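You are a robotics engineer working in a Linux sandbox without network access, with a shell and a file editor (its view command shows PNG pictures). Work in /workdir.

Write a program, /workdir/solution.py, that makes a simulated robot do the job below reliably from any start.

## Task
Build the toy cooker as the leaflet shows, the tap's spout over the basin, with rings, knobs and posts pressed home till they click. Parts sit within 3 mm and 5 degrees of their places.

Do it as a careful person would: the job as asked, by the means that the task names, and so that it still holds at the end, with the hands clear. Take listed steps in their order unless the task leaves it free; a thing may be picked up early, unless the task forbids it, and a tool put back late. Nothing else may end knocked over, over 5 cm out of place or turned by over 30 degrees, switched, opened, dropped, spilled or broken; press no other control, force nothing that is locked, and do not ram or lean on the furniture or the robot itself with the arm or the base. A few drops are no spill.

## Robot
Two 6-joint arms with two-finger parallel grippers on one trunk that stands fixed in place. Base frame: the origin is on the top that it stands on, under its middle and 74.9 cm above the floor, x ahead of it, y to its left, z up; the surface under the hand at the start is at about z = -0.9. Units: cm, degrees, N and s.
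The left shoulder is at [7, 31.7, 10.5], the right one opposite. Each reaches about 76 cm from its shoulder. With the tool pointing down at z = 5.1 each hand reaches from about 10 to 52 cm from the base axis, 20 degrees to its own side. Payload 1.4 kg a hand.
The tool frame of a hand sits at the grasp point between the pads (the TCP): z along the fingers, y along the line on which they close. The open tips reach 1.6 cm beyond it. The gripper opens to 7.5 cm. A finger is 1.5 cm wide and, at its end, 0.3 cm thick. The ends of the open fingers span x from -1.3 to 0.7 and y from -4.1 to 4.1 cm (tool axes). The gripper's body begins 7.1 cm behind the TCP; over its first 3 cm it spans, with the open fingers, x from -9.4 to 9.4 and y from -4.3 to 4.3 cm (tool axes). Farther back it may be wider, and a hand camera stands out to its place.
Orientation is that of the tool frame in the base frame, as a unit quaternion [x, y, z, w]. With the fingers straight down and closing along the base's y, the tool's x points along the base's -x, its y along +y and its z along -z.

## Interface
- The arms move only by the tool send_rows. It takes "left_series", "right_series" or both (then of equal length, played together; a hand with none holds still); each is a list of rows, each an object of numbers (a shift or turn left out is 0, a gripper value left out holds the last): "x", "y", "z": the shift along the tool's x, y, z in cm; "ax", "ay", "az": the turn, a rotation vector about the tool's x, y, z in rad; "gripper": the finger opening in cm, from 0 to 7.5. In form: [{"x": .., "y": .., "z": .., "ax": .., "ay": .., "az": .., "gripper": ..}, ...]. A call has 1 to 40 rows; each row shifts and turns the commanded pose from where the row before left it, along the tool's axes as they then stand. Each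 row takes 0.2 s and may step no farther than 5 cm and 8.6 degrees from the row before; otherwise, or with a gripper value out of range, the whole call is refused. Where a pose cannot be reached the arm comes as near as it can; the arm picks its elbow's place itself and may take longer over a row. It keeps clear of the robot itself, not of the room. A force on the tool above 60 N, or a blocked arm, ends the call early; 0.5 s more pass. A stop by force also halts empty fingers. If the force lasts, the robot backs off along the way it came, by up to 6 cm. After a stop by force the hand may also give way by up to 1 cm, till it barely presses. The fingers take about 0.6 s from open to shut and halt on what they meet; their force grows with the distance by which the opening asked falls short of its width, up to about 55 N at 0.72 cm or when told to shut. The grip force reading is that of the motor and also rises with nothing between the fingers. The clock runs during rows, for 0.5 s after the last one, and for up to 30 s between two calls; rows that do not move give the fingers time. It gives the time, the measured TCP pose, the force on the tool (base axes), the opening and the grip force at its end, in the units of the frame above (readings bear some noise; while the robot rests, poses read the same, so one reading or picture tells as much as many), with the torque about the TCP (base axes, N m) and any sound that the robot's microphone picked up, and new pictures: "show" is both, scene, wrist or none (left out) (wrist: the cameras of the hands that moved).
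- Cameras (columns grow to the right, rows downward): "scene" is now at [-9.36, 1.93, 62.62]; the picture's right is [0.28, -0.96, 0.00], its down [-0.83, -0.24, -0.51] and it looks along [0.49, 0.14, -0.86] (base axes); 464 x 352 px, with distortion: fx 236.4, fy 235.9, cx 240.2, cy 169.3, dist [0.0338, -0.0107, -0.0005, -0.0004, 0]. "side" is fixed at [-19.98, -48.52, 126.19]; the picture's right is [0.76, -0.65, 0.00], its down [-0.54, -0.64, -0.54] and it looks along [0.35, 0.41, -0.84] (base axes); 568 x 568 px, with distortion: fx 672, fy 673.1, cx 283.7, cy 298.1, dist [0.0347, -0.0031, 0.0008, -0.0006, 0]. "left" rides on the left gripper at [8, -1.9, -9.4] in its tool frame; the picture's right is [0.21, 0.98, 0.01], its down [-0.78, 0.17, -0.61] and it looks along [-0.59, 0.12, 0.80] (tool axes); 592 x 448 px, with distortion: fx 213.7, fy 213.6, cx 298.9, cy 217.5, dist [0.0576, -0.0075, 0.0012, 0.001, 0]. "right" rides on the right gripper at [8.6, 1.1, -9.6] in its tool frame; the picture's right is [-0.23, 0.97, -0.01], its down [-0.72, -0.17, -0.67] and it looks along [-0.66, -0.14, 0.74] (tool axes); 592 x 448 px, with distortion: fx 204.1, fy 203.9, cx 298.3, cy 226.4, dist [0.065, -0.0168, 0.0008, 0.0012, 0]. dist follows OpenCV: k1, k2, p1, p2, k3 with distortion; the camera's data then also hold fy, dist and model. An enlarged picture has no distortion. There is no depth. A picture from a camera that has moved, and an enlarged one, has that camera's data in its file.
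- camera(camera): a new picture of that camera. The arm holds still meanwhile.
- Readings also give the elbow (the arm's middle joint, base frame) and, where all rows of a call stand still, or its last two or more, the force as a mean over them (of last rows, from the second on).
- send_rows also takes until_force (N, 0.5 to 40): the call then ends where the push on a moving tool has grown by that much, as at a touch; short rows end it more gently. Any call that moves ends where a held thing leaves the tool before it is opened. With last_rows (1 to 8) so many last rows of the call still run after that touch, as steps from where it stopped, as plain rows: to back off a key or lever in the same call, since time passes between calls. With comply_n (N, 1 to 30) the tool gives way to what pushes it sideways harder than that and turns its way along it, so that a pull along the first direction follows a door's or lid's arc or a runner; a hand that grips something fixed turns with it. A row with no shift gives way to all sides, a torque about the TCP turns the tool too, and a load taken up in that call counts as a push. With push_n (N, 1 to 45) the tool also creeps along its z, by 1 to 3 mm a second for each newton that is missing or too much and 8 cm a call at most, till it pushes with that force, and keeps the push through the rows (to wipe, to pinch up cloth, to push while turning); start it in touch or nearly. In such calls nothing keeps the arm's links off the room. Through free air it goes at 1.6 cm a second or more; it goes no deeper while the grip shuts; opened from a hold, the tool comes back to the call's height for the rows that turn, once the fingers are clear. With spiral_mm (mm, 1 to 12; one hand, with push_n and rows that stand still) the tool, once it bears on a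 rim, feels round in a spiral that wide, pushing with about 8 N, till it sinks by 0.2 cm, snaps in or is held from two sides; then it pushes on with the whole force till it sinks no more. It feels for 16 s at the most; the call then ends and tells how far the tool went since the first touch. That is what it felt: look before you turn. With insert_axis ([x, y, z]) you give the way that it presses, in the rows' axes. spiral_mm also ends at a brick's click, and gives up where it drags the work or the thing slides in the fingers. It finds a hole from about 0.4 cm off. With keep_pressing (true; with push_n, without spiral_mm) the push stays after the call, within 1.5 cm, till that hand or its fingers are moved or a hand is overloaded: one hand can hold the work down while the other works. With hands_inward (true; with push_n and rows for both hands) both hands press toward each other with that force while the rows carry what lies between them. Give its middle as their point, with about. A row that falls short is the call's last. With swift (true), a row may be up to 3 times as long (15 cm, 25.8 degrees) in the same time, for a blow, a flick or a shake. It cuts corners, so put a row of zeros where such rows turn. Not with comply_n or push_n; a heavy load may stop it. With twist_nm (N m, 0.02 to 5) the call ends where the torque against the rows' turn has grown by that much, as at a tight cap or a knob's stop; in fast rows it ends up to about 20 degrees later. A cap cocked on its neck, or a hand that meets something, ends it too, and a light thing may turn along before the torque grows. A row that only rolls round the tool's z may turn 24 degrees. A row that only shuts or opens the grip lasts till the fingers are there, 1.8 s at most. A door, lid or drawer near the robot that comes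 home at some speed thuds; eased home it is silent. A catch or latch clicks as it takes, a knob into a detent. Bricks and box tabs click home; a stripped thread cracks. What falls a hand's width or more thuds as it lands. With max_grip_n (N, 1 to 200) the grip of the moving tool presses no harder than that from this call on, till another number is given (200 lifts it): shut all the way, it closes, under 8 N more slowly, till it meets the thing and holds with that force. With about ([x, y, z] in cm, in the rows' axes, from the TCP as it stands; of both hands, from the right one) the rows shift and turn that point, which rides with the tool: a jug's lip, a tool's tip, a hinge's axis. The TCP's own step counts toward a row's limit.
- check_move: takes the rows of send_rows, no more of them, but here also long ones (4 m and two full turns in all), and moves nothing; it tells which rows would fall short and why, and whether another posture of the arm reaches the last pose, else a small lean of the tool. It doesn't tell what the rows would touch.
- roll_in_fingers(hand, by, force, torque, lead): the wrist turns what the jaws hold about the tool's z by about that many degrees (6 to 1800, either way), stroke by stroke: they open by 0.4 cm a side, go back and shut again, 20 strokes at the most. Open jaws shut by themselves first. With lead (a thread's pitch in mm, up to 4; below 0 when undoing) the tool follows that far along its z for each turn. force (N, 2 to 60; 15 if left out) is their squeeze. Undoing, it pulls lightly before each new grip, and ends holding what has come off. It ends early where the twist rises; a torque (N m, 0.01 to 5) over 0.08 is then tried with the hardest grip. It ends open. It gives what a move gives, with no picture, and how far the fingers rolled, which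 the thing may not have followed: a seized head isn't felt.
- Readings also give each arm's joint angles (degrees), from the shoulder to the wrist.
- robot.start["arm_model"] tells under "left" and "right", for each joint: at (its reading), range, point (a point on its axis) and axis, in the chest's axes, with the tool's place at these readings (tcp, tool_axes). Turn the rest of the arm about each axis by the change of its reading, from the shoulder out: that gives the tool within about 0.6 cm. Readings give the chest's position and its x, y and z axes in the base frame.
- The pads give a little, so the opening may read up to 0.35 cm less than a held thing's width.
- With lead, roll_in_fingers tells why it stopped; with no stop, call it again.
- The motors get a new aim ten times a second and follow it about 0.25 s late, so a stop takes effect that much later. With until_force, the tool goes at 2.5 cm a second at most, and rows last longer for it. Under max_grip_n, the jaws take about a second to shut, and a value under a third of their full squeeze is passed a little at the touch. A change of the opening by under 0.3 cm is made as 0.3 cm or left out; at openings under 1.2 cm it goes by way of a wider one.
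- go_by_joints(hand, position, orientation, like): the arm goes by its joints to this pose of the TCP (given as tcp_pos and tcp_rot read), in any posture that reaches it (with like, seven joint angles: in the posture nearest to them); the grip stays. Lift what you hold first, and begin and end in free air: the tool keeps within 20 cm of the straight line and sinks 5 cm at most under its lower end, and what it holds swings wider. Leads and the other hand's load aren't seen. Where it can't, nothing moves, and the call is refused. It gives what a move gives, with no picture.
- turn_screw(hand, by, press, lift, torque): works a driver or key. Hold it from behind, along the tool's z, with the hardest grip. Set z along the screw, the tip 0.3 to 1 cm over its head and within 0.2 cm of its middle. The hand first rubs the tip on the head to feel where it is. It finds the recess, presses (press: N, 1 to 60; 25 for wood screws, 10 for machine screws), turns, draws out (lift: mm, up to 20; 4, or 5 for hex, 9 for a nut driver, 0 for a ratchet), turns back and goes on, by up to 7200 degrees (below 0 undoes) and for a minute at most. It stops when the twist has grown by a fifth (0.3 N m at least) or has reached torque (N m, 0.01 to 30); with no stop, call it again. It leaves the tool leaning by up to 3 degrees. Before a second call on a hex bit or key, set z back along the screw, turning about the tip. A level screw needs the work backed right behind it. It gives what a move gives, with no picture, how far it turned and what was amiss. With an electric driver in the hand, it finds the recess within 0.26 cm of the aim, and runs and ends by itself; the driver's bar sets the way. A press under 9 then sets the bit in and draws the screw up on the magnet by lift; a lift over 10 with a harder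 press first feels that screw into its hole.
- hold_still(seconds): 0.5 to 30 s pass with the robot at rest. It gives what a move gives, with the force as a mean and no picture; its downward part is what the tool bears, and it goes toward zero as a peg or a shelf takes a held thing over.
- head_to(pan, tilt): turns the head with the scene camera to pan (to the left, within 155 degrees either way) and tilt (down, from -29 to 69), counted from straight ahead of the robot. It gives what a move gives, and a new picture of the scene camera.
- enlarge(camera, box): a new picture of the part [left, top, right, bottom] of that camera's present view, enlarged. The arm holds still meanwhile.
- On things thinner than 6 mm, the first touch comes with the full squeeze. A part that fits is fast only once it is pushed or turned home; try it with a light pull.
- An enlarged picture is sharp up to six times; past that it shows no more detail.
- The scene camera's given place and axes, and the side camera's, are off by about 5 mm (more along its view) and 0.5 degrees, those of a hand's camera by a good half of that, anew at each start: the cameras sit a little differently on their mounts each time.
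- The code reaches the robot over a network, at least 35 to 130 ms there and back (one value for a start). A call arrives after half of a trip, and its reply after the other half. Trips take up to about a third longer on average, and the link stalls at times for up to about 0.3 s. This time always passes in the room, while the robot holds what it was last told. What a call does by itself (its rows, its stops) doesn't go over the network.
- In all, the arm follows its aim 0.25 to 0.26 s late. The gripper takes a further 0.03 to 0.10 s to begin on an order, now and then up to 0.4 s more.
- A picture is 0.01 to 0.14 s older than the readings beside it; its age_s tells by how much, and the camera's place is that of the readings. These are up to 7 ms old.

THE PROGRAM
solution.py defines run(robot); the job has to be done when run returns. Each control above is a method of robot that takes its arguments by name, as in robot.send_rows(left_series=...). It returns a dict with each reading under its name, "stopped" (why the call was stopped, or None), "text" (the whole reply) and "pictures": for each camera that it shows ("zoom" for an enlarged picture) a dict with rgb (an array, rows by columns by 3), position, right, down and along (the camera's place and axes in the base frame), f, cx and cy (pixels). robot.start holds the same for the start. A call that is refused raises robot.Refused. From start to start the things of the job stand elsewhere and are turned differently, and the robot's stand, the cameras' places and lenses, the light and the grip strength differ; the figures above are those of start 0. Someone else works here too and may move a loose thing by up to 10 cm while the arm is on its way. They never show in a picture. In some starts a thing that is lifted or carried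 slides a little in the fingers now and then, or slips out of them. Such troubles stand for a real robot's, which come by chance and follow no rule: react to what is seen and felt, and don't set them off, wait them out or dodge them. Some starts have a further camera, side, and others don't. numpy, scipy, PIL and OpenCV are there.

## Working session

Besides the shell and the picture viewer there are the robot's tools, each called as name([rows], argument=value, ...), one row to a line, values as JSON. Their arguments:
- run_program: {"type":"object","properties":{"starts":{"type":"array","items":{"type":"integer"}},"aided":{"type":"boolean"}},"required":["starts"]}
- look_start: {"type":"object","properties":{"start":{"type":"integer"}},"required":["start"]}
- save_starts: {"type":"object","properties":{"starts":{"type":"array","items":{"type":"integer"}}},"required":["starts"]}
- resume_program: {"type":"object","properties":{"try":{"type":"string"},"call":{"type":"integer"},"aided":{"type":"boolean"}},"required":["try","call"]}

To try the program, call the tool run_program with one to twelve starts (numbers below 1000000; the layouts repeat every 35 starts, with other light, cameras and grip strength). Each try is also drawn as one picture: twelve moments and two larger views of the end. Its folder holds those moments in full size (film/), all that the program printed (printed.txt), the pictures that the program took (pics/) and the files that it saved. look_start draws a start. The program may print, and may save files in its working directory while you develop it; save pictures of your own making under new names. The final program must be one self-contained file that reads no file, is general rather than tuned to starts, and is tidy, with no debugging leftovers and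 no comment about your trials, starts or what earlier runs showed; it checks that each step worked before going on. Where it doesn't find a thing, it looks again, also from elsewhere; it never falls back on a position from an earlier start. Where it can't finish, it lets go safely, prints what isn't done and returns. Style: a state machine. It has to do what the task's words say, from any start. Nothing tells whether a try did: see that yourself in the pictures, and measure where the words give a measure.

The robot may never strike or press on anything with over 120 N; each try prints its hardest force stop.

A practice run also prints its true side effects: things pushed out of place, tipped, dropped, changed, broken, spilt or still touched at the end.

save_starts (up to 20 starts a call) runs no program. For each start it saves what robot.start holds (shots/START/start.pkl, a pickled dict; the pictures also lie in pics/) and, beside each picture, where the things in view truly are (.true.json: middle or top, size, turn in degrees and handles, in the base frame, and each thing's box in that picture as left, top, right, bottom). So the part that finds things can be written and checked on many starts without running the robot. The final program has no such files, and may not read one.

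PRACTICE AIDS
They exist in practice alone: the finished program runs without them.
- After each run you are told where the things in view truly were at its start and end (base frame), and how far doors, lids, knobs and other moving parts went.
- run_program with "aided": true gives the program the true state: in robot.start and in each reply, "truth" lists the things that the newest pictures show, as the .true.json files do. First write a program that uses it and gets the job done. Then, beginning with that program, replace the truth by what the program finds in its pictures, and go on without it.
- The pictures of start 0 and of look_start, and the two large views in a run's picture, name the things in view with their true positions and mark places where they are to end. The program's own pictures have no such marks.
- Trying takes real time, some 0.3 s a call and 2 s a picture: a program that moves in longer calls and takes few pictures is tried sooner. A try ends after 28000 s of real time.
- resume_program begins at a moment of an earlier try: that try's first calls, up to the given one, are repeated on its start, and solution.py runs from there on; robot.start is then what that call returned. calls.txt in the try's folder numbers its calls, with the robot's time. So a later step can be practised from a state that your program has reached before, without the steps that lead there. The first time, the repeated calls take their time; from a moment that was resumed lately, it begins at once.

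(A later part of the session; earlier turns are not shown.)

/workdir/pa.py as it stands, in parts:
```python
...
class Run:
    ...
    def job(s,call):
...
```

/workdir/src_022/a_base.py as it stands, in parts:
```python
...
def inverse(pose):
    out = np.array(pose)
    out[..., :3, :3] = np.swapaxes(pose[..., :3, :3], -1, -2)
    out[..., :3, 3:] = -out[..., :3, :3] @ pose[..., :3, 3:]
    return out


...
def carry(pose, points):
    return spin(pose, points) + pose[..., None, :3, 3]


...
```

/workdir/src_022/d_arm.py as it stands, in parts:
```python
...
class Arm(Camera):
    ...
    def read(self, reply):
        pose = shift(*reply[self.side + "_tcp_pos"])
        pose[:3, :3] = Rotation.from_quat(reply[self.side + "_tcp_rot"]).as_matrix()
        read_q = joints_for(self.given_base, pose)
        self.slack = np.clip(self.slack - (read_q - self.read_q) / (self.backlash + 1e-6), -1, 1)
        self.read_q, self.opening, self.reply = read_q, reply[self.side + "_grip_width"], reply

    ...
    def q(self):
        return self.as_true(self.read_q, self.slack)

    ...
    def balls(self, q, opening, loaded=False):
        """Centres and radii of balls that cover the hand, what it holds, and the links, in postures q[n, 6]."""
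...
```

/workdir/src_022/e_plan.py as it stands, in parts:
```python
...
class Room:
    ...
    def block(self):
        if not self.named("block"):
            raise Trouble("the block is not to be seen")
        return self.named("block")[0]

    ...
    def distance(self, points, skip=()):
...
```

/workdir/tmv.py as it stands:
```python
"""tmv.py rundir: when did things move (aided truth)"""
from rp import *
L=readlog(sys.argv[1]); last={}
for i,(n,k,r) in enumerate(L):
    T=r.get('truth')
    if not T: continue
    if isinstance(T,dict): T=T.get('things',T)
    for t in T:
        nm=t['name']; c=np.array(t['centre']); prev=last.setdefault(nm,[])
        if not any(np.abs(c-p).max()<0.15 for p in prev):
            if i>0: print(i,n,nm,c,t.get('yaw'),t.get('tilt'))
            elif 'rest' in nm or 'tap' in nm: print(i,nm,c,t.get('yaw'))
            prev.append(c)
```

```bash
cd /workdir && cat src/c_vision.py; ./mm 3 500 runs/022_start54/ov/241_locate_0.jpg runs/022_start56/ov/140_locate_0.jpg runs/022_start56/ov/237_locate_0.jpg
```

```text
# ---------------------------------------------------------------- pictures

class Lens:
    def __init__(self, data):
        self.focal = np.array([data["f"], data.get("fy", data["f"])])
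        self.centre = np.array([data["cx"], data["cy"]]) - 0.5
        self.warp = np.array(data.get("dist", np.zeros(5)), float)
        self.size = np.array(data["rgb"].shape[1::-1])

    def project(self, points):
        """The pixels of points that are given in the camera's frame."""
        u = points[..., :2] / np.maximum(points[..., 2:], 0.3)
        if self.warp.any():
            k1, k2, p1, p2 = self.warp[:4]
            r2 = np.minimum(u[..., :1] ** 2 + u[..., 1:] ** 2, 3.5)
            u = u * (1 + r2 * (k1 + r2 * k2) + 2 * np.clip(u @ [[p2], [p1]], -0.01, 0.01)) + r2 * (p2, p1)
        return u * self.focal + self.centre

    def holds(self, pixels, border=3):
        return ((pixels > border) & (pixels < self.size - 1 - border)).all(-1)


def given_pose(data):
    u, _, v = np.linalg.svd(np.array([data["right"], data["down"], data["along"]]).T)
    pose = shift(*data["position"])
    pose[:3, :3] = u @ v
    return pose


def hidden(points, eye, solids, slack=0.04):
    """Which points lie behind one of the convex solids."""
    out = np.zeros(len(points), bool)
    for planes in solids:
        height = points @ planes[:, :3].T + planes[:, 3] + slack
        climb = (eye - points) @ planes[:, :3].T + 1e-9
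        share = -height / climb
        out |= np.where(climb < 0, share, 0).max(1).clip(0) < np.where(climb > 0, share, 1).min(1).clip(None, 1)
    return out


def behind_balls(points, centres, radii):
    """Which points, seen from the origin, lie behind one of the balls."""
    along = (unit(points) @ centres.T).clip(0, length(points)[:, None])
    return (length(unit(points)[:, None] * along[..., None] - centres) < radii).any(1)


def lookup(image, pixels):
    """The values at the nearest pixels; zero beyond the border."""
    columns, rows = np.moveaxis((pixels + 1.5).clip(0, np.add(image.shape[:-3:-1], -1)).astype(int), -1, 0)
    return image[..., rows, columns]


class Picture(Lens):
    """One picture; pose is that of its camera as far as it is known, and the robot's bulk is in the camera's frame."""

    def __init__(self, data, pose, hulls, balls):
        super().__init__(data)
        self.rgb, self.pose, self.hulls, self.balls = data["rgb"], pose, hulls, balls
        self.given = given_pose(data)
        self.solids = [ConvexHull(hull).equations for hull in hulls]
        self.maps, self.cast = {}, np.zeros(3)

    def tones(self):
        """For each pixel, on a scale of logarithms: red against green, blue against green, and the brightness."""
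        red, green, blue = np.log(cv2.GaussianBlur(self.rgb, (0, 0), 0.7) + np.float32(10)).transpose(2, 0, 1)
        return np.dstack([red - green, blue - green, (red + green + blue) / 3]) - np.float32(self.cast)

    def pixels(self, points):
        return self.project(carry(inverse(self.pose), points))

    def behind_robot(self, points):
        """Which points, given in the camera's frame, the robot hides."""
        return behind_balls(points, self.balls[:, :3], self.balls[:, 3]) | hidden(points, np.zeros(3), self.solids)

    def covered(self, things, grow=0.0):
        """Which pixels show the robot or one of the things."""
        out, view = np.zeros(self.size[::-1], np.uint8), inverse(self.pose)
        shapes = self.hulls + [carry(view @ thing.pose, middle + (half + grow) * CUBE)
                               for thing in things for middle, half in thing.kind.boxes]
        for centre, radius in zip(self.balls[:, :3], self.balls[:, 3]):
            shapes.append(centre + halo(centre) * (radius + grow))
        for corners in shapes:
            if corners[:, 2].min() > 1:
                cv2.fillConvexPoly(out, cv2.convexHull(np.round(self.project(corners)).astype(np.int32)), 1)
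        return out > 0

    def strange(self, things):
        """Which pixels show neither the table, nor the robot, nor one of the things, with a blank border for lookup."""
        mask = (self.colour("table")[1:-1, 1:-1] < 0.2) & ~self.covered(things, 0.9)
        return np.pad(cv2.morphologyEx(mask.astype(np.uint8), cv2.MORPH_OPEN, np.ones((5, 5))), 1)

    def colour(self, name):
        """How much each pixel has that colour, from 0 to 1, with a blank border for lookup."""
        if "table" not in self.maps:
            a, b, v = self.tones().transpose(2, 0, 1)
            greens = ((a < -0.07) & (b < -0.04) & (b > -0.5) & (v > 3.8))[::3, ::3]
            usual = [np.median(np.append(m[::3, ::3][greens], [typical] * 200))
                     for m, typical in ((a, -0.22), (b, -0.22), (v, 4.7))]
            da, db, dv = a - usual[0], b - usual[1], v - usual[2]
            table = ramp(np.hypot(da, db / 1.4), 0.12, 0.07) * ramp(dv, -0.85, -0.6) * ramp(dv, 0.5, 0.35)
            pale = ramp(a, 0.24, 0.14) * ramp(b, -0.36, -0.26) * ramp(b, 0.16, 0.08)
            self.maps.update({key: np.pad(value.astype(np.float32), 1) for key, value in dict(
                table=table, red=ramp(a, 0.38, 0.62), blue=ramp(b - a, 0.25, 0.45) * ramp(b, 0.04, 0.16),
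                wood=ramp(a, -0.03, 0.04) * ramp(a, 0.6, 0.45) * ramp(a - b, 0.12, 0.3),
                striped=np.maximum(ramp(a, 0.12, 0.4), 0.8 * ramp(dv, -0.5, -0.8)),
                grey=pale * ramp(da, 0.04, 0.12) * ramp(dv, -0.6, -0.3),
                metal=pale * np.maximum(ramp(da, 0.03, 0.12), ramp(abs(dv), 0.3, 0.6)),
                teal=ramp(a, -0.03, -0.1) * ramp(db - da, 0.04, 0.09) * ramp(dv, -0.25, -0.05)).items()})
        return self.maps[name]

    def edges(self, level):
        """The strength of edges across eight directions in the picture halved that many times."""
        if level not in self.maps:
            image = self.rgb.astype(np.float32)
            for _ in range(level):
                image = cv2.pyrDown(image)
            image = cv2.GaussianBlur(image, (0, 0), 1.1)
            dx, dy = (cv2.Sobel(image, cv2.CV_32F, *d) / (image.mean(2, keepdims=True) + 40) for d in ((1, 0), (0, 1)))
            xx, xy, yy = ((p * q).sum(2) for p, q in ((dx, dx), (dx, dy), (dy, dy)))
            across = np.array([np.sqrt(abs(np.cos(a) ** 2 * xx + np.sin(2 * a) * xy + np.sin(a) ** 2 * yy))
                               for a in np.arange(8) * np.pi / 8], np.float32)
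            sharp = np.maximum(across - np.roll(across, 4, 0), 0)
            self.maps[level] = np.pad(sharp / (sharp + 0.3), ((0, 0), (1, 1), (1, 1)))
        return self.maps[level]

    def seek(self, pixels, normals, reach):
        """How far the next edge lies along each normal, and how clear and square to it that is, from 0 to 1."""
        if "light" not in self.maps:
            self.maps["light"] = cv2.GaussianBlur((self.rgb / np.float32(255)) ** 2.2, (0, 0), 0.7)
        steps = np.arange(-int(reach.max()) - 2, int(reach.max()) + 3)
        lines = [(pixels + aside * normals[:, ::-1] * (1, -1))[:, None] + steps[:, None] * normals[:, None]
                 for aside in (-2, 0, 2)]
        lines = np.array([cv2.remap(self.maps["light"], line.astype(np.float32), None, cv2.INTER_CUBIC,
                                    borderMode=cv2.BORDER_REPLICATE) for line in lines]).clip(0)
        rises = lines[:, :, 2:] - lines[:, :, :-2]
        slope, shade = length(rises.mean(0)), lines.mean(0) ** 0.45
        before, at, after = slope[:, :-2], slope[:, 1:-1], slope[:, 2:]
        skew = length(lines[0] - lines[2])[:, 2:-2] / (2 * at + 1e-6)
        contrast = length(shade[:, 3:-1] - shade[:, 1:-3]) / (shade[:, 2:-2].mean(2) + 0.16)
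        contrast = np.minimum(contrast, 0.25) * ramp(skew, 0.65, 0.25)
        near = np.exp(-(steps[2:-2] / reach[:, None]) ** 2) * (abs(steps[2:-2]) <= reach[:, None])
        merit = np.where((at >= before) & (at > after), contrast * near, 0)
        best = np.arange(len(pixels)), merit.argmax(1)
        fine = (before - after)[best] / np.minimum(2 * (before - 2 * at + after)[best], -1e-9)
        return steps[2:-2][best[1]] + fine.clip(-0.5, 0.5), ramp(contrast[best], 0.025, 0.11) * (merit[best] > 0)


def halo(toward, count=12):
    """Unit vectors all round a line of sight."""
    first = unit(np.cross(toward, (0.13, 0.99, 0.01)))[..., None, :]
    angles = np.arange(count)[:, None] * 2 * np.pi / count
    return np.cos(angles) * first + np.sin(angles) * np.cross(unit(toward)[..., None, :], first)


def colour_match(picture, kind, seen, colours=None):
    """How well the colours on and round a part suit it at the poses seen[...] in the camera's frame."""
    colours, middle = picture.colour(kind.colour) if colours is None else colours, carry(seen, kind.middle[None])
    inside = lookup(colours, picture.project(carry(seen, kind.skin))).mean(-1)
    around = carry(seen, kind.skirt) if kind.large else middle + 1.1 * kind.radius * halo(middle[..., 0, :])
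    return inside - lookup(colours, picture.project(around)).sum(-1) / max(around.shape[-2], 1)


# ---------------------------------------------------------------- fitting outlines to pictures

class Play:
    """How things or cameras may be off together: the spreads of shifts along, and turns about, a frame's axes."""

    def __init__(self, members, frame, shifts, degrees):
        self.members, self.frame = members, frame
        self.spreads = np.r_[np.broadcast_to(shifts, 3), np.broadcast_to(degrees, 3) * DEG]


class Fit:
    """Moves things and cameras within their plays till the things' outlines lie on the edges in the pictures."""

    def __init__(self, pictures, things, plays, others=()):
        self.pictures, self.things, self.plays = pictures, things, plays
        self.others = things + [thing for thing in others if thing not in things]
        self.start = {member: member.pose for member in pictures + things + sum((p.members for p in plays), [])}
        self.free = np.concatenate([play.spreads for play in plays]) > 0
        self.values = np.zeros(len(self.free))          # in units of the spreads
        self.knowledge, self.matches, self.ends = None, {}, {}

    def pose_of(self, member, values):
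        pose = self.start[member]
        for i, play in list(enumerate(self.plays))[::-1]:
            if member in play.members:
                pose = play.frame @ twist(values[..., 6 * i:6 * i + 6] * play.spreads) @ inverse(play.frame) @ pose
        return np.broadcast_to(pose, values.shape[:-1] + (4, 4))

    def seen(self, picture, thing, values):
        return inverse(self.pose_of(picture, values)) @ self.pose_of(thing, values)

    def adopt(self, values):
        self.values = values
        for member in self.start:
            member.pose = np.array(self.pose_of(member, values))

    def undo(self):
        """Puts everything back, and gives the values that it had been fitted to."""
        values = self.values
        self.adopt(0 * values)
        return values

    def sights(self, things, most):
        """For each picture and thing: the outline's points in view, their normals, and which run across the thing."""
        for picture, thing in itertools.product(self.pictures, things):
            seen = inverse(picture.pose) @ thing.pose
            points, directions = thing.kind.outline(inverse(seen)[:3, 3])
            there = carry(seen, points)
            pixels = picture.project(there)
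            along = picture.project(carry(seen, points + 0.01 * directions)) - pixels
            keep = np.flatnonzero(picture.holds(pixels) & (there[:, 2] > 2)
                                  & (length(along) * there[:, 2] > 0.002 * picture.focal[0]))
            keep = keep[~picture.behind_robot(there[keep])]
            for other in self.others:
                view = inverse(other.pose) @ picture.pose
                if length(other.middle - thing.middle) < other.kind.radius + thing.kind.radius + 15:
                    keep = keep[~hidden(carry(view, there[keep]), view[:3, 3], other.kind.solids)]
            keep = keep[::len(keep) // most + 1]
            if len(keep) > 3:
                across = abs(directions[keep, thing.kind.lengthwise]) < 0.7
                yield picture, thing, points[keep], unit(along[keep, ::-1] * (1, -1)), across

    def search(self, things, rounds=8, count=400):
        """Tries poses of things at random, ever closer round the best ones; cameras go by the fit's first thing."""
        leaders = things + self.pictures * (self.things[0] in things)
        moved = np.repeat([play.members[0] in leaders for play in self.plays], 6)
        spread, mean = np.diag(1.0 * (self.free & moved)), self.values
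        for i in range(rounds):
            self.adopt(mean)
            trials = mean + RANDOM.normal(size=(count * (2 if i == 0 else 1), len(mean))) @ spread
            scores = -(trials ** 2).sum(1) / 2
            sights = list(self.sights(things, 130))
            for picture, thing, points, normals, _ in sights:
                seen = self.seen(picture, thing, trials)
                pixels = picture.project(carry(seen, points))
                scatter = np.median(length(pixels[:40] - pixels[:40].mean(0)))
                across = np.ptp(np.median(pixels[:40], 0), axis=0).max()
                level = int(np.clip(np.log2(min(scatter / 2.5, across / 14) + 1e-3), 0, 3))
                edges = picture.edges(level)
                ways = np.round(np.arctan2(normals[:, 1], normals[:, 0]) * 8 / np.pi).astype(int) % 8
                columns, rows = (pixels / 2 ** level + 1.5).clip(0, np.add(edges.shape[:0:-1], -1)).astype(int).T
                match = edges[ways[:, None], rows, columns].mean(0)
                match += 0.5 * colour_match(picture, thing.kind, seen)
                scores += 90 * match * min(len(points) / 40, 1) / len(sights) ** 0.5
            best = trials[np.argsort(-scores)[:count // 16]]
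            weights = np.linspace(1, 0.1, len(best))
            mean = weights @ best / weights.sum()
            variances, axes = np.linalg.eigh(0.85 * np.cov(best.T) + 0.15 * spread.T @ spread)
            spread = (axes * np.sqrt(variances.clip(0))).T
        self.adopt(mean)
        return self

    def polish(self, reach=0.25, rounds=6):
        """Draws each outline to the edges that lie within reach (cm) of it."""
        nudges = np.vstack([0 * self.values, 1e-3 * np.eye(len(self.values))])
        for i in range(rounds):
            if i % 3 == 0:
                sights = list(self.sights(self.things, 400))
            rows, misses, weights, owners = [np.zeros((0, len(self.values)))], [[]], [[]], []
            for picture, thing, points, normals, _ in sights:
                there = carry(self.seen(picture, thing, self.values + nudges), points)
                pixels, per_cm = picture.project(there), picture.focal[0] / there[0, :, 2]
                offsets, clear = picture.seek(pixels[0], normals, np.clip(reach * 0.7 ** i * per_cm, 2, 14))
                noise = np.hypot(0.6, 0.025 * per_cm)
                rows.append(((pixels[1:] - pixels[0]) * normals).sum(-1).T * 1e3 / noise[:, None])
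                misses.append(offsets / noise)
                weights.append(clear)
                owners += [thing] * len(points)
            rows, misses, weights = np.vstack(rows), np.concatenate(misses), np.concatenate(weights)
            step = 0 * self.values
            for slack in np.array([3, 2, 1.3, 1]) * max(2 * 0.7 ** i, 0.8):
                trust = weights / (1 + ((misses - rows @ step) / slack) ** 2) ** 2
                self.knowledge = 0.4 * rows.T @ (trust[:, None] * rows)
                pull = 0.4 * rows.T @ (trust * misses) - self.values
                step = np.linalg.solve(self.knowledge + np.eye(len(step)), pull)
            self.adopt(self.values + step)
        met = weights * np.exp(-(misses - rows @ step) ** 2 / 2)
        across = np.concatenate([np.zeros(0, bool)] + [sight[-1] for sight in sights])
        for thing in self.things:
            own = np.array([owner is thing for owner in owners], bool)
            self.matches[thing], self.ends[thing] = met[own], met[own & across]
        return self

    def quality(self, thing):
        """The share of a thing's outline in view that lies on edges; small where little shows or its ends are off."""
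        share = self.matches[thing].sum() / (len(self.matches[thing]) + 8)
        ends = (self.ends[thing].sum() + 3 * share) / (len(self.ends[thing]) + 3)
        return min(share, 2 * ends) / thing.kind.contrast

    def shows(self, thing):
        """Whether enough of a thing is in view to tell anything about it."""
        return len(self.matches[thing]) >= 30

    def colour(self, thing):
        return max(colour_match(picture, thing.kind, inverse(picture.pose) @ thing.pose) for picture in self.pictures)

    def merit(self, thing):
        """The quality; for the tap, whose outline fits many things, less where more of its colour shows round it."""
        if thing.kind.name != "tap":
            return self.quality(thing)
        picture = self.pictures[0]
        rings = np.sqrt(np.linspace(0.01, 2, 40))[:, None, None] * halo(picture.pose[:3, 3] - thing.middle, 70)
        pixels = picture.pixels(thing.middle + thing.kind.radius * rings.reshape(-1, 3))
        pale = lookup(picture.colour("grey") * np.pad(~picture.covered(self.others[1:], 0.5), 1), pixels)
        own = pale @ lookup(np.pad(picture.covered([thing], 0.1), 1), pixels) / (pale.sum() + 1)
        return self.quality(thing) * (0.7 * ramp(own, 0.25, 0.6) + 0.3 * ramp(own, 0.78, 0.95))[ WARN:0@0.012] global loadsave.cpp:275 findDecoder imread_('runs/022_start56/ov/237_locate_0.jpg'): can't open/read file: check file path/integrity
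Traceback (most recent call last):
  File "/workdir/./mm", line 6, in <module>
    I=[cv2.resize(i,None,fx=k,fy=k,interpolation=cv2.INTER_AREA if k<1 else cv2.INTER_CUBIC) for i in I for k in [min(w/i.shape[1],.76*w/i.shape[0])]]
                                                                                                                        ^^^^^^^
AttributeError: 'NoneType' object has no attribute 'shape'
```

View /workdir/v/a.png

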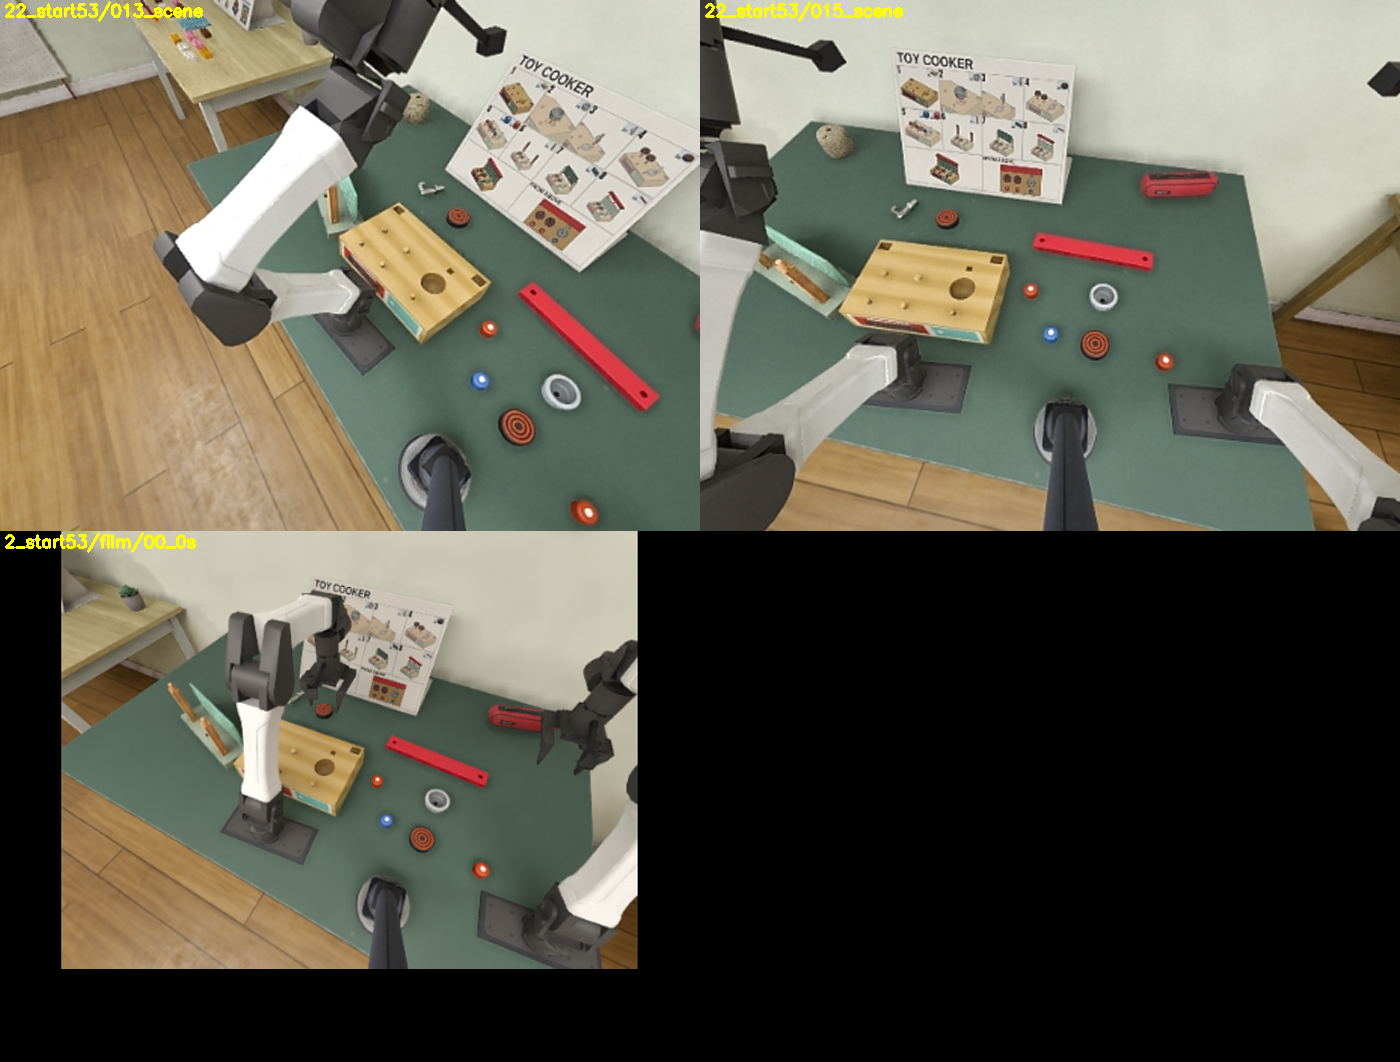

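```bash
cd /workdir && ls runs/022_start56/ov | grep locate; ./mm 3 440 runs/022_start54/ov/241_locate_0.jpg runs/022_start56/ov/140_locate_0.jpg runs/022_start56/ov/23*_locate_*.jpg
```

```text
090_locate_0.jpg
094_locate_0.jpg
140_locate_0.jpg
161_locate_0.jpg
183_locate_0.jpg
187_locate_0.jpg
236_locate_0.jpg
236_locate_1.jpg
236_locate_2.jpg
```

View /workdir/v/a.png

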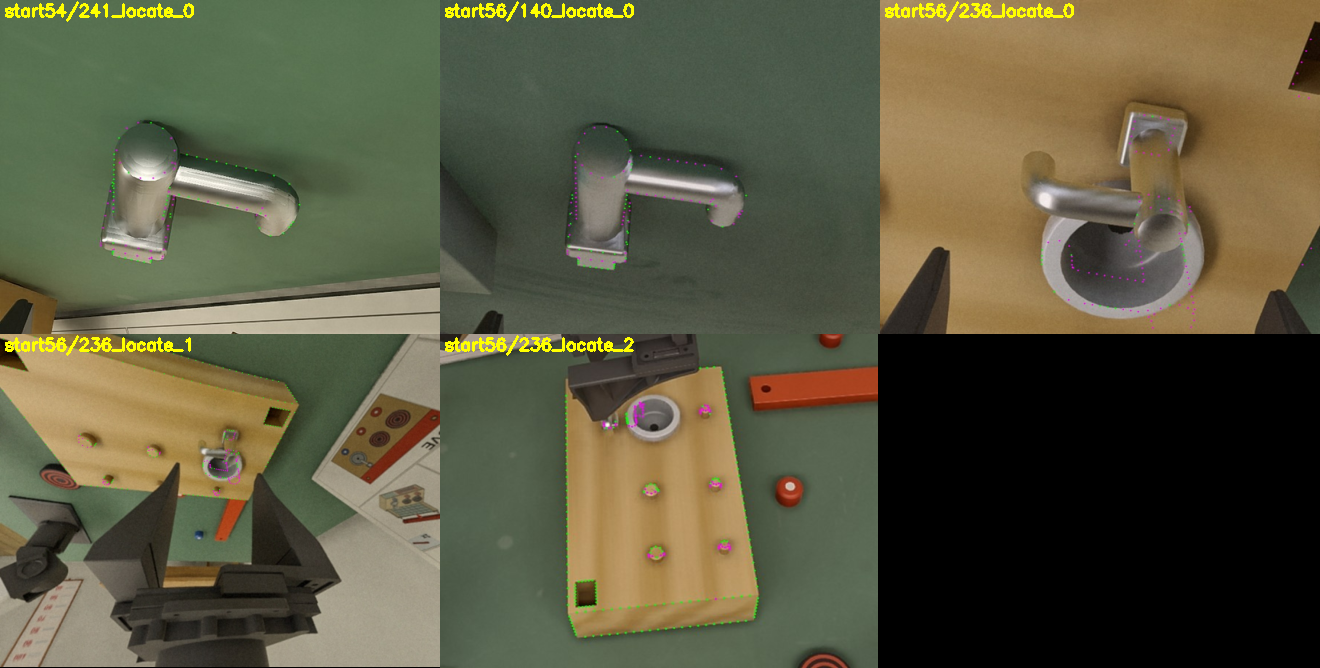

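```bash
cd /workdir && ./nt 022_start57 | grep -v 'confirm\|FOUND' | head -24;  python3 tmv.py runs/022_start57 | awk '$1>150' | head -30
```

```text
[65 21] chi [0. 0. 0. 1. 2. 29. 2. 4. 5. 2. 0. 2. 1. 2. 1. 1. 1. 1. 0. 1. 1. 1. 1. 2.] L 27.80735597506606 -0.9457827953296726
[73 23] recall rest 0.67
[84 35] CHOSE basin 1.8 right 2 home tilt 16
[130 39] SEATED basin 0.04 -0.02 0.2 False
[135 39] review basin 0.70 0.00
[135 42] CHOSE tap 13.9 left 1 table tilt 108
[166 43] review basin 0.69 0.70
[166 45] CHOSE tap 7.5 left 7 home tilt 58
[334 54] SEATED tap 0.03 -0.08 1.0 False
[342 54] review tap 0.45 0.00
[342 54] review basin 0.18 0.70
[347 56] SEATED basin 0.31 1.03 19.4 False
[366 56] SEATED basin 0.31 0.97 16.1 False
[385 57] SEATED basin 0.25 0.92 14.1 False
[385 57] TROUBLE the basin does not sit right
[395 58] CHOSE basin 2.5 right 2 home tilt 16
[630 67] TROUBLE the basin does not go in
[802 74] TROUBLE the block is not where it was
[812 74] recall block 0.70
[1006 82] TROUBLE the basin does not go in
[1211 89] TROUBLE the basin does not go in
[1410 97] TROUBLE the basin does not go in
[1594 104] TROUBLE the basin does not go in
[1793 112] TROUBLE the basin does not go in
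151 send_rows toy tap [34.1 59.7 25.9] 47.0 83
152 send_rows toy tap [32.5 49.3  8.9] 24.0 86
153 send_rows toy tap [29.3 41.9  4.4] -83.0 93
154 send_rows toy tap [29.3 41.7  2.1] -86.0 93
155 send_rows toy tap [29.4 41.8  1.4] -92.0 93
156 send_rows toy tap [29.3 41.8  0.5] -89.0 93
157 send_rows toy tap [29.3 41.8  0. ] -95.0 93
179 send_rows toy tap [29.1 41.7  0. ] -94.0 93
180 send_rows toy tap [29.2 41.5  0.5] -97.0 93
181 send_rows toy tap [29.2 41.5  2.5] -98.0 93
182 send_rows toy tap [38.1 60.7 14.9] 48.0 39
183 send_rows toy tap [28.8 -2.4 17.5] -77.0 8
184 send_rows toy tap [27.4 -1.5 13.3] -78.0 0
188 send_rows toy tap [27.5 -1.3 10.2] -77.0 1
194 send_rows toy tap [27.4 -1.7 10. ] -78.0 0
195 send_rows toy tap [27.5 -1.9  9.9] -78.0 1
196 send_rows toy tap [27.6 -1.8  9.7] -78.0 1
198 send_rows toy tap [27.5 -1.8  9.4] -78.0 1
201 send_rows toy tap [27.6 -1.9  9.2] -78.0 1
202 send_rows toy tap [27.6 -1.8  9. ] -78.0 1
205 send_rows toy tap [27.6 -2.   8.9] -78.0 1
209 send_rows toy tap [27.6 -1.9  8.7] -78.0 1
210 send_rows toy tap [27.4 -1.7  9.6] -78.0 0
211 send_rows toy tap [27.3 -1.7 10.7] -78.0 0
212 send_rows toy tap [27.5 -1.8 10.3] -78.0 0
222 send_rows toy tap [27.6 -2.   9.6] -78.0 1
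234 send_rows toy tap [27.4 -1.8 10.9] -78.0 1
244 send_rows toy tap [27.3 -1.9  9.5] -78.0 1
245 send_rows toy tap [27.3 -1.8  9.3] -78.0 1
246 send_rows toy tap [27.4 -2.   9.3] -78.0 1
```

```bash
cd /workdir && ./nt 022_start57 184 336 | grep -v "enter" | cut -c1-135; ./nt 022_start57 194 210 | cut -c1-100;  python3 tmv.py runs/022_start57 | awk '$1>184 && $1<440' | grep -v "toy tap" | head; grep -m1 "left \[" runs/022_start57/notes.txt
```

```text
[187 47] measure q 0.73 0.61 n 250 228 blk [-0.06 -0.04 -0.01 -0.11 0.15 0.18] part [-0.18 -0.05 -0.06 -1.17 1.43 -0.45]
[193 48] measure q 0.90 0.69 n 283 337 blk [0.08 -0.02 -0.01 -0.03 0.11 -0.17] part [-0.05 0.22 -0.01 1.82 -1.41 0.2 ]
[216 49] measure q 0.69 0.69 n 293 343 blk [0.03 -0.02 0.01 -0.02 0. 0.06] part [0.01 0.05 -0.08 0.6 -0.34 0.26]
[239 50] measure q 0.83 0.73 n 293 347 blk [-0.16 -0.11 0.02 0.01 0.04 -0.24] part [-0.16 -0.07 0.11 1.16 0.25 -0.18]
[262 51] measure q 0.83 0.74 n 291 350 blk [0.08 0.08 0.01 0.01 0.01 0.14] part [0.12 0.11 -0.02 0.4 -0.65 0.42]
[284 51] measure q 0.84 0.79 n 291 349 blk [-0.01 -0.02 0.01 0. 0. -0.06] part [0.02 0.03 0.01 1.19 0.19 0.17]
[308 52] measure q 0.83 0.77 n 294 358 blk [-0.01 -0.03 -0.03 -0.01 -0.01 -0.04] part [-0.06 -0.01 -0.02 1.78 0.25 0.04]
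[320 52] lower [-0.02 0.07 0.9 -0.2 -0.15 -0.21] 0.10 [-0.8 0.1 1.6]
[321 52] lower [-0.05 0.13 0.76 -0.15 -0.16 -0. ] 0.25 [-0.1 -0.1 0.1]
[322 52] lower [-0.07 0.16 0.58 -0.08 -0.17 0.08] 0.37 [-0.5 0.2 0. ]
[328 53] measure q 0.81 0.77 n 246 261 blk [0.09 0.12 0.05 -0.05 -0.1 0.16] part [0.04 0.08 0.01 -0.05 -0.31 0.05]
[334 54] measure q 0.82 0.72 n 258 342 blk [-0.08 0.04 -0.04 0.03 0.06 -0.03] part [-0.06 0.07 -0.13 0.03 -0.13 -1.03]
[334 54] SEATED tap 0.03 -0.08 1.0 False
[194 48] enter [-0.22 -0.07 0.92 0.48 0.76 0.18] -0.02 [0. -0.8 0.5]
[195 48] enter [0.04 -0.03 0.85 -0.15 -0.28 -0.26] -0.03 [0.5 0.2 1.6]
[196 48] enter [-0.07 0.11 0.59 -0.18 0.1 0.36] -0.11 [0.6 -1.9 2.1]
[197 48] enter [-0.02 0. 0.62 -0.29 -0.02 0.04] -0.00 [0.2 -1.3 0.2]
[198 48] enter [-0.04 -0.11 0.38 -0.22 -0.04 -0.14] -0.07 [4.4 -1.3 2.1]
[199 48] enter [-0.05 -0.12 0.25 -0.32 0.1 -0.13] -0.12 [-0.6 0.4 -0.3]
[200 48] enter [0.01 0.03 0.29 0.02 -0.03 0.01] -0.02 [0.3 0. 0. ]
[201 48] enter [0.01 0.05 0.18 0.14 -0.19 0.05] 0.04 [-0.6 -0.4 0.1]
[202 48] enter [-0.03 0.01 -0.1 -0.11 0.18 0.02] -0.04 [-0.4 1.8 0.3]
[203 48] enter [0.07 0.07 -0.15 0.22 -0.27 0.02] 0.19 [-0.9 1.5 2.3]
[204 48] enter [0.1 0.07 -0.16 0.08 -0.29 0.12] 0.48 [-3.1 3.7 1.6]
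[205 48] enter [0.13 0.04 -0.18 0.23 -0.66 0.09] 0.75 [-0.8 2.4 4.6]
[206 48] enter [0.14 0. -0.19 0.21 -0.62 0.03] 1.04 [-0.4 2.8 4.8]
[207 48] enter [0.14 -0. -0.23 0.2 -0.62 0. ] 1.31 [-2.2 3.9 4.9]
359 send_rows toy sink basin [24.5 -2.7  6.1] -95.0 15
411 send_rows toy sink basin [24.4 -2.7 10.7] -95.0 13
412 send_rows toy sink basin [24.5 -2.8 12.1] -62.0 1
416 send_rows toy sink basin [24.1 -3.   8.6] -62.0 1
420 send_rows toy sink basin [24.1 -3.1  8.3] -62.0 1
421 send_rows toy sink basin [24.1 -3.1  8.1] -62.0 1
[65 21] left [ 0.26  0.36  0.08  1.16  0.28 -0.1 ] [0.25 0.07 0.3 ] [ 0.49 -0.14 -0.06 -0.01 -1.03  0.  ] [0.11 0.   0.   0.   0.02 0.04]
```

```bash
cd /workdir && ./py <<'E'
from pa import *
R=Run('022_start57'); last=None
for c in range(128,365):
    for t in R.L[c][2].get('truth') or []:
        if 'basin' in t['name']:
            v=(tuple(t['centre']),t.get('tilt'))
            if v!=last: print(c,R.L[c][0],v)
            last=v
E
ls runs/022_start57/ov | grep '^\(1[89]\|2\|3[0-4]\)' | tr '\n' ' '; ./mm 3 440 runs/022_start57/ov/19*_measure1_[13].jpg runs/022_start57/ov/30*_measure1_[13].jpg runs/022_start57/ov/33*_measure1_[13].jpg
```

```text
128 enlarge ((24.4, -2.7, 5.2), 0)
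227 send_rows ((24.5, -2.6, 6.2), 19)
355 send_rows ((24.5, -2.6, 6.2), 18)
356 send_rows ((24.5, -2.6, 6.2), 17)
358 send_rows ((24.5, -2.6, 6.2), 16)
359 send_rows ((24.5, -2.7, 6.1), 15)
185_measure1_0.jpg 185_measure1_1.jpg 185_measure1_2.jpg 190_measure1_0.jpg 190_measure1_1.jpg 190_measure1_2.jpg 190_measure1_3.jpg 213_measure1_0.jpg 213_measure1_1.jpg 213_measure1_2.jpg 213_measure1_3.jpg 236_measure1_0.jpg 236_measure1_1.jpg 236_measure1_2.jpg 236_measure1_3.jpg 259_measure1_0.jpg 259_measure1_1.jpg 259_measure1_2.jpg 259_measure1_3.jpg 281_measure1_0.jpg 281_measure1_1.jpg 281_measure1_2.jpg 281_measure1_3.jpg 305_measure1_0.jpg 305_measure1_1.jpg 305_measure1_2.jpg 305_measure1_3.jpg 325_measure1_0.jpg 325_measure1_1.jpg 325_measure1_2.jpg 325_measure1_3.jpg 331_measure1_0.jpg 331_measure1_1.jpg 331_measure1_2.jpg 331_measure1_3.jpg 344_measure1_0.jpg 344_measure1_1.jpg 344_measure1_2.jpg 344_measure4_0.jpg 344_measure4_1.jpg 344_measure4_2.jpg 
```

View /workdir/v/a.png

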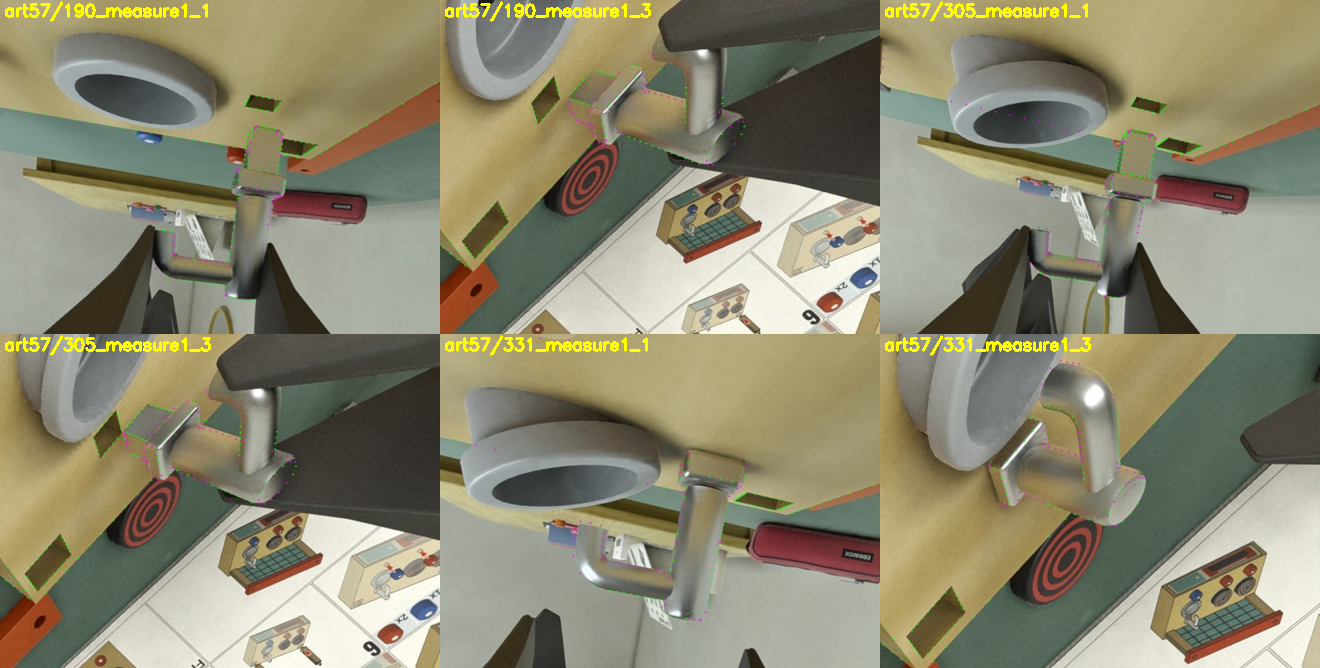

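```bash
cd /workdir && ./nt 022_start57 217 234 | cut -c1-100; ./py <<'E'
from pa import *
R=Run('022_start57'); last=None
for c in (222,225,226,227,228,229):
    print(c,R.L[c][2]['time'],R.L[c][2].get('heard'),[(t['name'][4:9],t['centre'],t.get('tilt'),t['yaw']) for t in R.L[c][2].get('truth') or [] if t['name'][4:8] in('sink','tap','cook')])
print([ (c,R.L[c][0]) for c in range(128,228) if any('basin' in t['name'] for t in R.L[c][2].get('truth') or [])][-5:])
j=R.job(227); a=j.room.arms[0]; c,r=a.balls(a.q[None],a.opening); d=j.room.distance(c)[0]-r; i=np.argsort(d)[:5]; print(i,d[i], carry(inverse(j.room.block.pose),c[0][i]))
E
grep sight runs/022_start57/notes.txt | head -8 | cut -c1-100
```

```text
[217 49] enter [-0.11 -0.11 1. -0.03 0.36 0.12] 0.06 [0.5 -0.6 0.3]
[218 49] enter [-0.06 -0.06 0.84 -0.35 0.42 -0.07] -0.02 [-2. 1.1 -1.1]
[219 49] enter [-0.01 0. 0.68 -0.09 0.05 -0.01] -0.12 [0.3 0. -0.2]
[220 49] enter [0.01 0.03 0.66 -0.02 -0.03 0.05] 0.03 [0.1 -0.8 0. ]
[221 49] enter [-0.09 -0.02 0.42 -0.02 -0.03 0.08] -0.03 [0.5 -1.6 0.4]
[222 49] enter [0.01 -0.01 0.45 0.03 -0.21 -0.05] 0.06 [0.1 0.6 -0.2]
[223 49] enter [0. -0.01 0.26 0.03 -0.21 -0.06] 0.05 [0. -0.1 0.1]
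[224 49] enter [0.01 -0.03 0.07 0.02 -0.21 -0.17] 0.05 [0.1 0.3 1.1]
[225 49] enter [-0.04 0.08 -0.22 -0.06 0.27 0.13] 0.06 [0.4 -0.4 0.4]
[226 49] enter [0.04 -0. -0.23 0.06 -0.04 0.03] 0.35 [-0.5 2.1 3.9]
[227 49] enter [0.14 -0.04 -0.24 0.13 -0.51 -0.13] 0.62 [-1. 1.9 4.7]
[228 49] enter [0.17 -0.09 -0.27 0.07 -0.58 -0.28] 0.89 [0.7 1.7 4.4]
[229 49] enter [0.23 -0.1 -0.3 0.11 -0.8 -0.36] 1.16 [-1.1 3.7 5.5]
[230 49] enter [0.19 -0.05 -0.33 0.02 -0.79 -0.22] 1.43 [-1.6 3.1 3.9]
222 413.1 None [('cooke', [23.5, 4.6, 3.0], 0, -78.0), ('sink ', [24.4, -2.7, 5.2], 0, -71.0), ('tap', [27.6, -2.0, 9.6], 1, -78.0)]
225 416.4 None [('cooke', [23.5, 4.6, 3.0], 0, -78.0), ('sink ', [24.4, -2.7, 5.2], 0, -71.0), ('tap', [27.6, -1.9, 8.9], 1, -78.0)]
226 417.6 None [('cooke', [23.5, 4.6, 3.0], 0, -78.0), ('sink ', [24.4, -2.7, 5.2], 0, -71.0), ('tap', [27.6, -2.0, 8.9], 1, -78.0)]
227 418.8 None [('cooke', [23.5, 4.5, 3.0], 0, -78.0), ('sink ', [24.5, -2.6, 6.2], 19, -93.0), ('tap', [27.6, -2.0, 8.9], 1, -78.0)]
228 420.1 None [('cooke', [23.5, 4.5, 3.0], 0, -78.0), ('sink ', [24.5, -2.6, 6.2], 19, -93.0), ('tap', [27.6, -2.0, 8.9], 1, -78.0)]
229 421.3 None [('cooke', [23.5, 4.5, 3.0], 0, -78.0), ('sink ', [24.5, -2.6, 6.2], 19, -93.0), ('tap', [27.6, -2.0, 8.9], 1, -78.0)]
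[(223, 'send_rows'), (224, 'send_rows'), (225, 'send_rows'), (226, 'send_rows'), (227, 'send_rows')]
[60  0  1  4  5] [0.98 3.26 3.51 3.57 3.87] [[-7.62  1.4   3.59]
 [ 7.18  0.27  4.18]
 [ 7.21  4.95  4.12]
 [ 6.69  0.15  4.62]
 [ 6.72  5.09  4.56]]
[16 3] sight scene q 0.76 [ 0.09 -0.42 -0.04 -0.33 -0.02 -0.02]
[18 3] sight left q 0.79 [0.17 0.28 0.28 0.9  1.62 0.16]
[20 4] sight left q 0.49 [-1.91  0.85 -0.31 -0.51  2.63 -0.76]
[22 5] sight left q 0.84 [-0.02 -0.08 -0.02 -0.37 -0.34 -0.16]
[24 6] sight left q 0.67 [-0.02  0.05  0.04 -0.75 -1.21  0.25]
[26 6] sight left q 0.76 [ 0.13  0.01  0.19 -0.57 -0.63  0.18]
[28 7] sight left q 0.86 [ 0.27 -0.15  0.12  0.19 -0.34 -0.18]
[30 8] sight left q 0.85 [ 0.01 -0.02 -0.02 -0.13 -0.14  0.09]
```

```bash
cd /workdir && ./py <<'E'
from pa import *
R=Run('022_start57'); last=None
for c in (202,203,204,225,226,248,249,271,272,294,295,316,317,318,319,320,334):
    print(c,[(t['centre'],t.get('tilt'),t['yaw']) for t in R.L[c][2].get('truth') or [] if t['name'][4:8] in('tap',)],end=' ')
    print(os.popen("grep '^\[%d ' runs/022_start57/notes.txt | head -1 | sed 's/  */ /g'|cut -c1-70"%c).read().strip() if 1 else '')
E
for r in 016_start41 018_start40 022_start57; do echo $r; grep -c "is not where it was\|has moved" runs/$r/notes.txt; done
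```

```text
202 [([27.6, -1.8, 9.0], 1, -78.0)] 
203 [([27.6, -1.9, 8.9], 1, -78.0)] 
204 [([27.6, -1.9, 8.9], 1, -78.0)] 
225 [([27.6, -1.9, 8.9], 1, -78.0)] 
226 [([27.6, -2.0, 8.9], 1, -78.0)] 
248 [([27.4, -2.0, 9.1], 1, -78.0)] 
249 [([27.5, -2.0, 9.0], 1, -78.0)] 
271 [([27.5, -2.1, 9.0], 1, -78.0)] 
272 [([27.5, -2.1, 9.0], 1, -78.0)] 
294 [([27.7, -2.1, 9.0], 1, -78.0)] 
295 [([27.7, -2.1, 9.0], 1, -78.0)] 
316 [([27.7, -1.9, 9.4], 1, -78.0)] 
317 [([27.6, -2.0, 9.1], 1, -78.0)] 
318 [([27.6, -2.0, 8.9], 1, -78.0)] 
319 [([27.6, -2.0, 8.9], 1, -78.0)] 
320 [([27.6, -1.9, 8.3], 1, -78.0)] 
334 [([27.6, -1.9, 7.4], 0, -79.0)] 
016_start41
0
018_start40
0
022_start57
1<stdin>:5: SyntaxWarning: invalid escape sequence '\['
grep: runs/022_start57/notes.txt: No such file or directory
grep: runs/022_start57/notes.txt: No such file or directory
grep: runs/022_start57/notes.txt: No such file or directory
grep: runs/022_start57/notes.txt: No such file or directory
grep: runs/022_start57/notes.txt: No such file or directory
grep: runs/022_start57/notes.txt: No such file or directory
grep: runs/022_start57/notes.txt: No such file or directory
grep: runs/022_start57/notes.txt: No such file or directory
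grep: runs/022_start57/notes.txt: No such file or directory
grep: runs/022_start57/notes.txt: No such file or directory
grep: runs/022_start57/notes.txt: No such file or directory
grep: runs/022_start57/notes.txt: No such file or directory
grep: runs/022_start57/notes.txt: No such file or directory
grep: runs/022_start57/notes.txt: No such file or directory
grep: runs/022_start57/notes.txt: No such file or directory
grep: runs/022_start57/notes.txt: No such file or directory
grep: runs/022_start57/notes.txt: No such file or directory
```

```bash
cd /workdir && cat > tatt.py <<'E'
import sys,glob,re
for d in sorted(sum([glob.glob('/workdir/runs/%s*'%a) for a in sys.argv[1:]],[])):
    out=[];prev='';last=None
    for l in open(d+'/notes.txt'):
        if 'CHOSE' in l: w=l.split('CHOSE ')[1].split(); out.append([w[0][:3],[]])
        if '  enter' in l: last=l
        elif last and 'HEARD' not in l:
            z=float(re.findall(r'-?\d+\.?\d*',last.split('enter')[1])[2]); out[-1][1].append(z); last=None
    print(d[-11:],' '.join('%s%s'%(n,'' if len(z)==1 else str([round(v,2) for v in z]).replace(' ','')) for n,z in out if z))
E
python3 tatt.py 022 018 | cut -c1-260
```

```text
018_start38 bas tap[-0.18,-0.73] rin rin red red blu pos pos boa pla
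018_start39 bas
018_start40 bas tap tap rin rin red red blu pos[-0.32,-0.2,-0.46] tap[-0.21,-0.22,-0.13,-0.0,-0.31,-0.29,-0.15,-0.47] bas[0.79,0.65,0.55,0.74]
018_start44 bas tap tap rin rin red red blu pos pos boa pla
018_start45 bas tap rin rin red red blu pos pos boa pla
018_start46 bas
018_start48 bas tap tap rin rin red red blu pos[-0.04,-0.6] pos boa pla
018_start49 bas
018_start50 bas
018_start51 bas tap rin rin red red[-0.35,-0.27,-0.27,-0.49] blu
022_start52 bas tap tap rin rin red red blu pos pos boa pla
022_start53 bas tap rin rin red red blu
022_start54 bas tap tap rin rin red red blu pos pos boa pla
022_start55 bas tap tap rin rin red red blu pos pos boa[-0.04,-0.49] pla
022_start56 bas tap
022_start57 bas tap[-0.23,-0.33,-0.18,-0.13,-0.19,-0.74] bas[0.85,0.74,0.86,0.87,0.83,0.87,0.84,0.85,0.81,0.81,0.83,0.85,0.91,1.42,0.92,0.96,1.03,1.41,0.91,0.84,0.95,0.9,0.89,1.45,1.5,1.5,1.32,1.42,0.85,0.89,0.99,1.43,1.46,1.43,1.5,0.93,1.49,1.58,1.51,0.88,0.8
022_start58 bas tap[-0.19,-0.51] tap rin rin red[-0.29,-0.73] red blu pos pos boa[-0.4,-0.27,-0.77] pla
022_start72 bas tap tap rin rin red red blu pos pos[-0.07,-0.64] boa pla
022_start74 bas tap tap rin rin red red blu pos pos boa pla
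022_start80 bas[-0.51,-0.55]
022_start84 bas tap rin rin red red blu pos pos
022_start86 bas[-0.49,-0.5] tap rin rin red red[-0.24,-0.33,-0.26,-0.33,-0.23,-0.15,-0.17,-0.3,-0.33,-0.32,-0.53] blu pos pos boa pla
```

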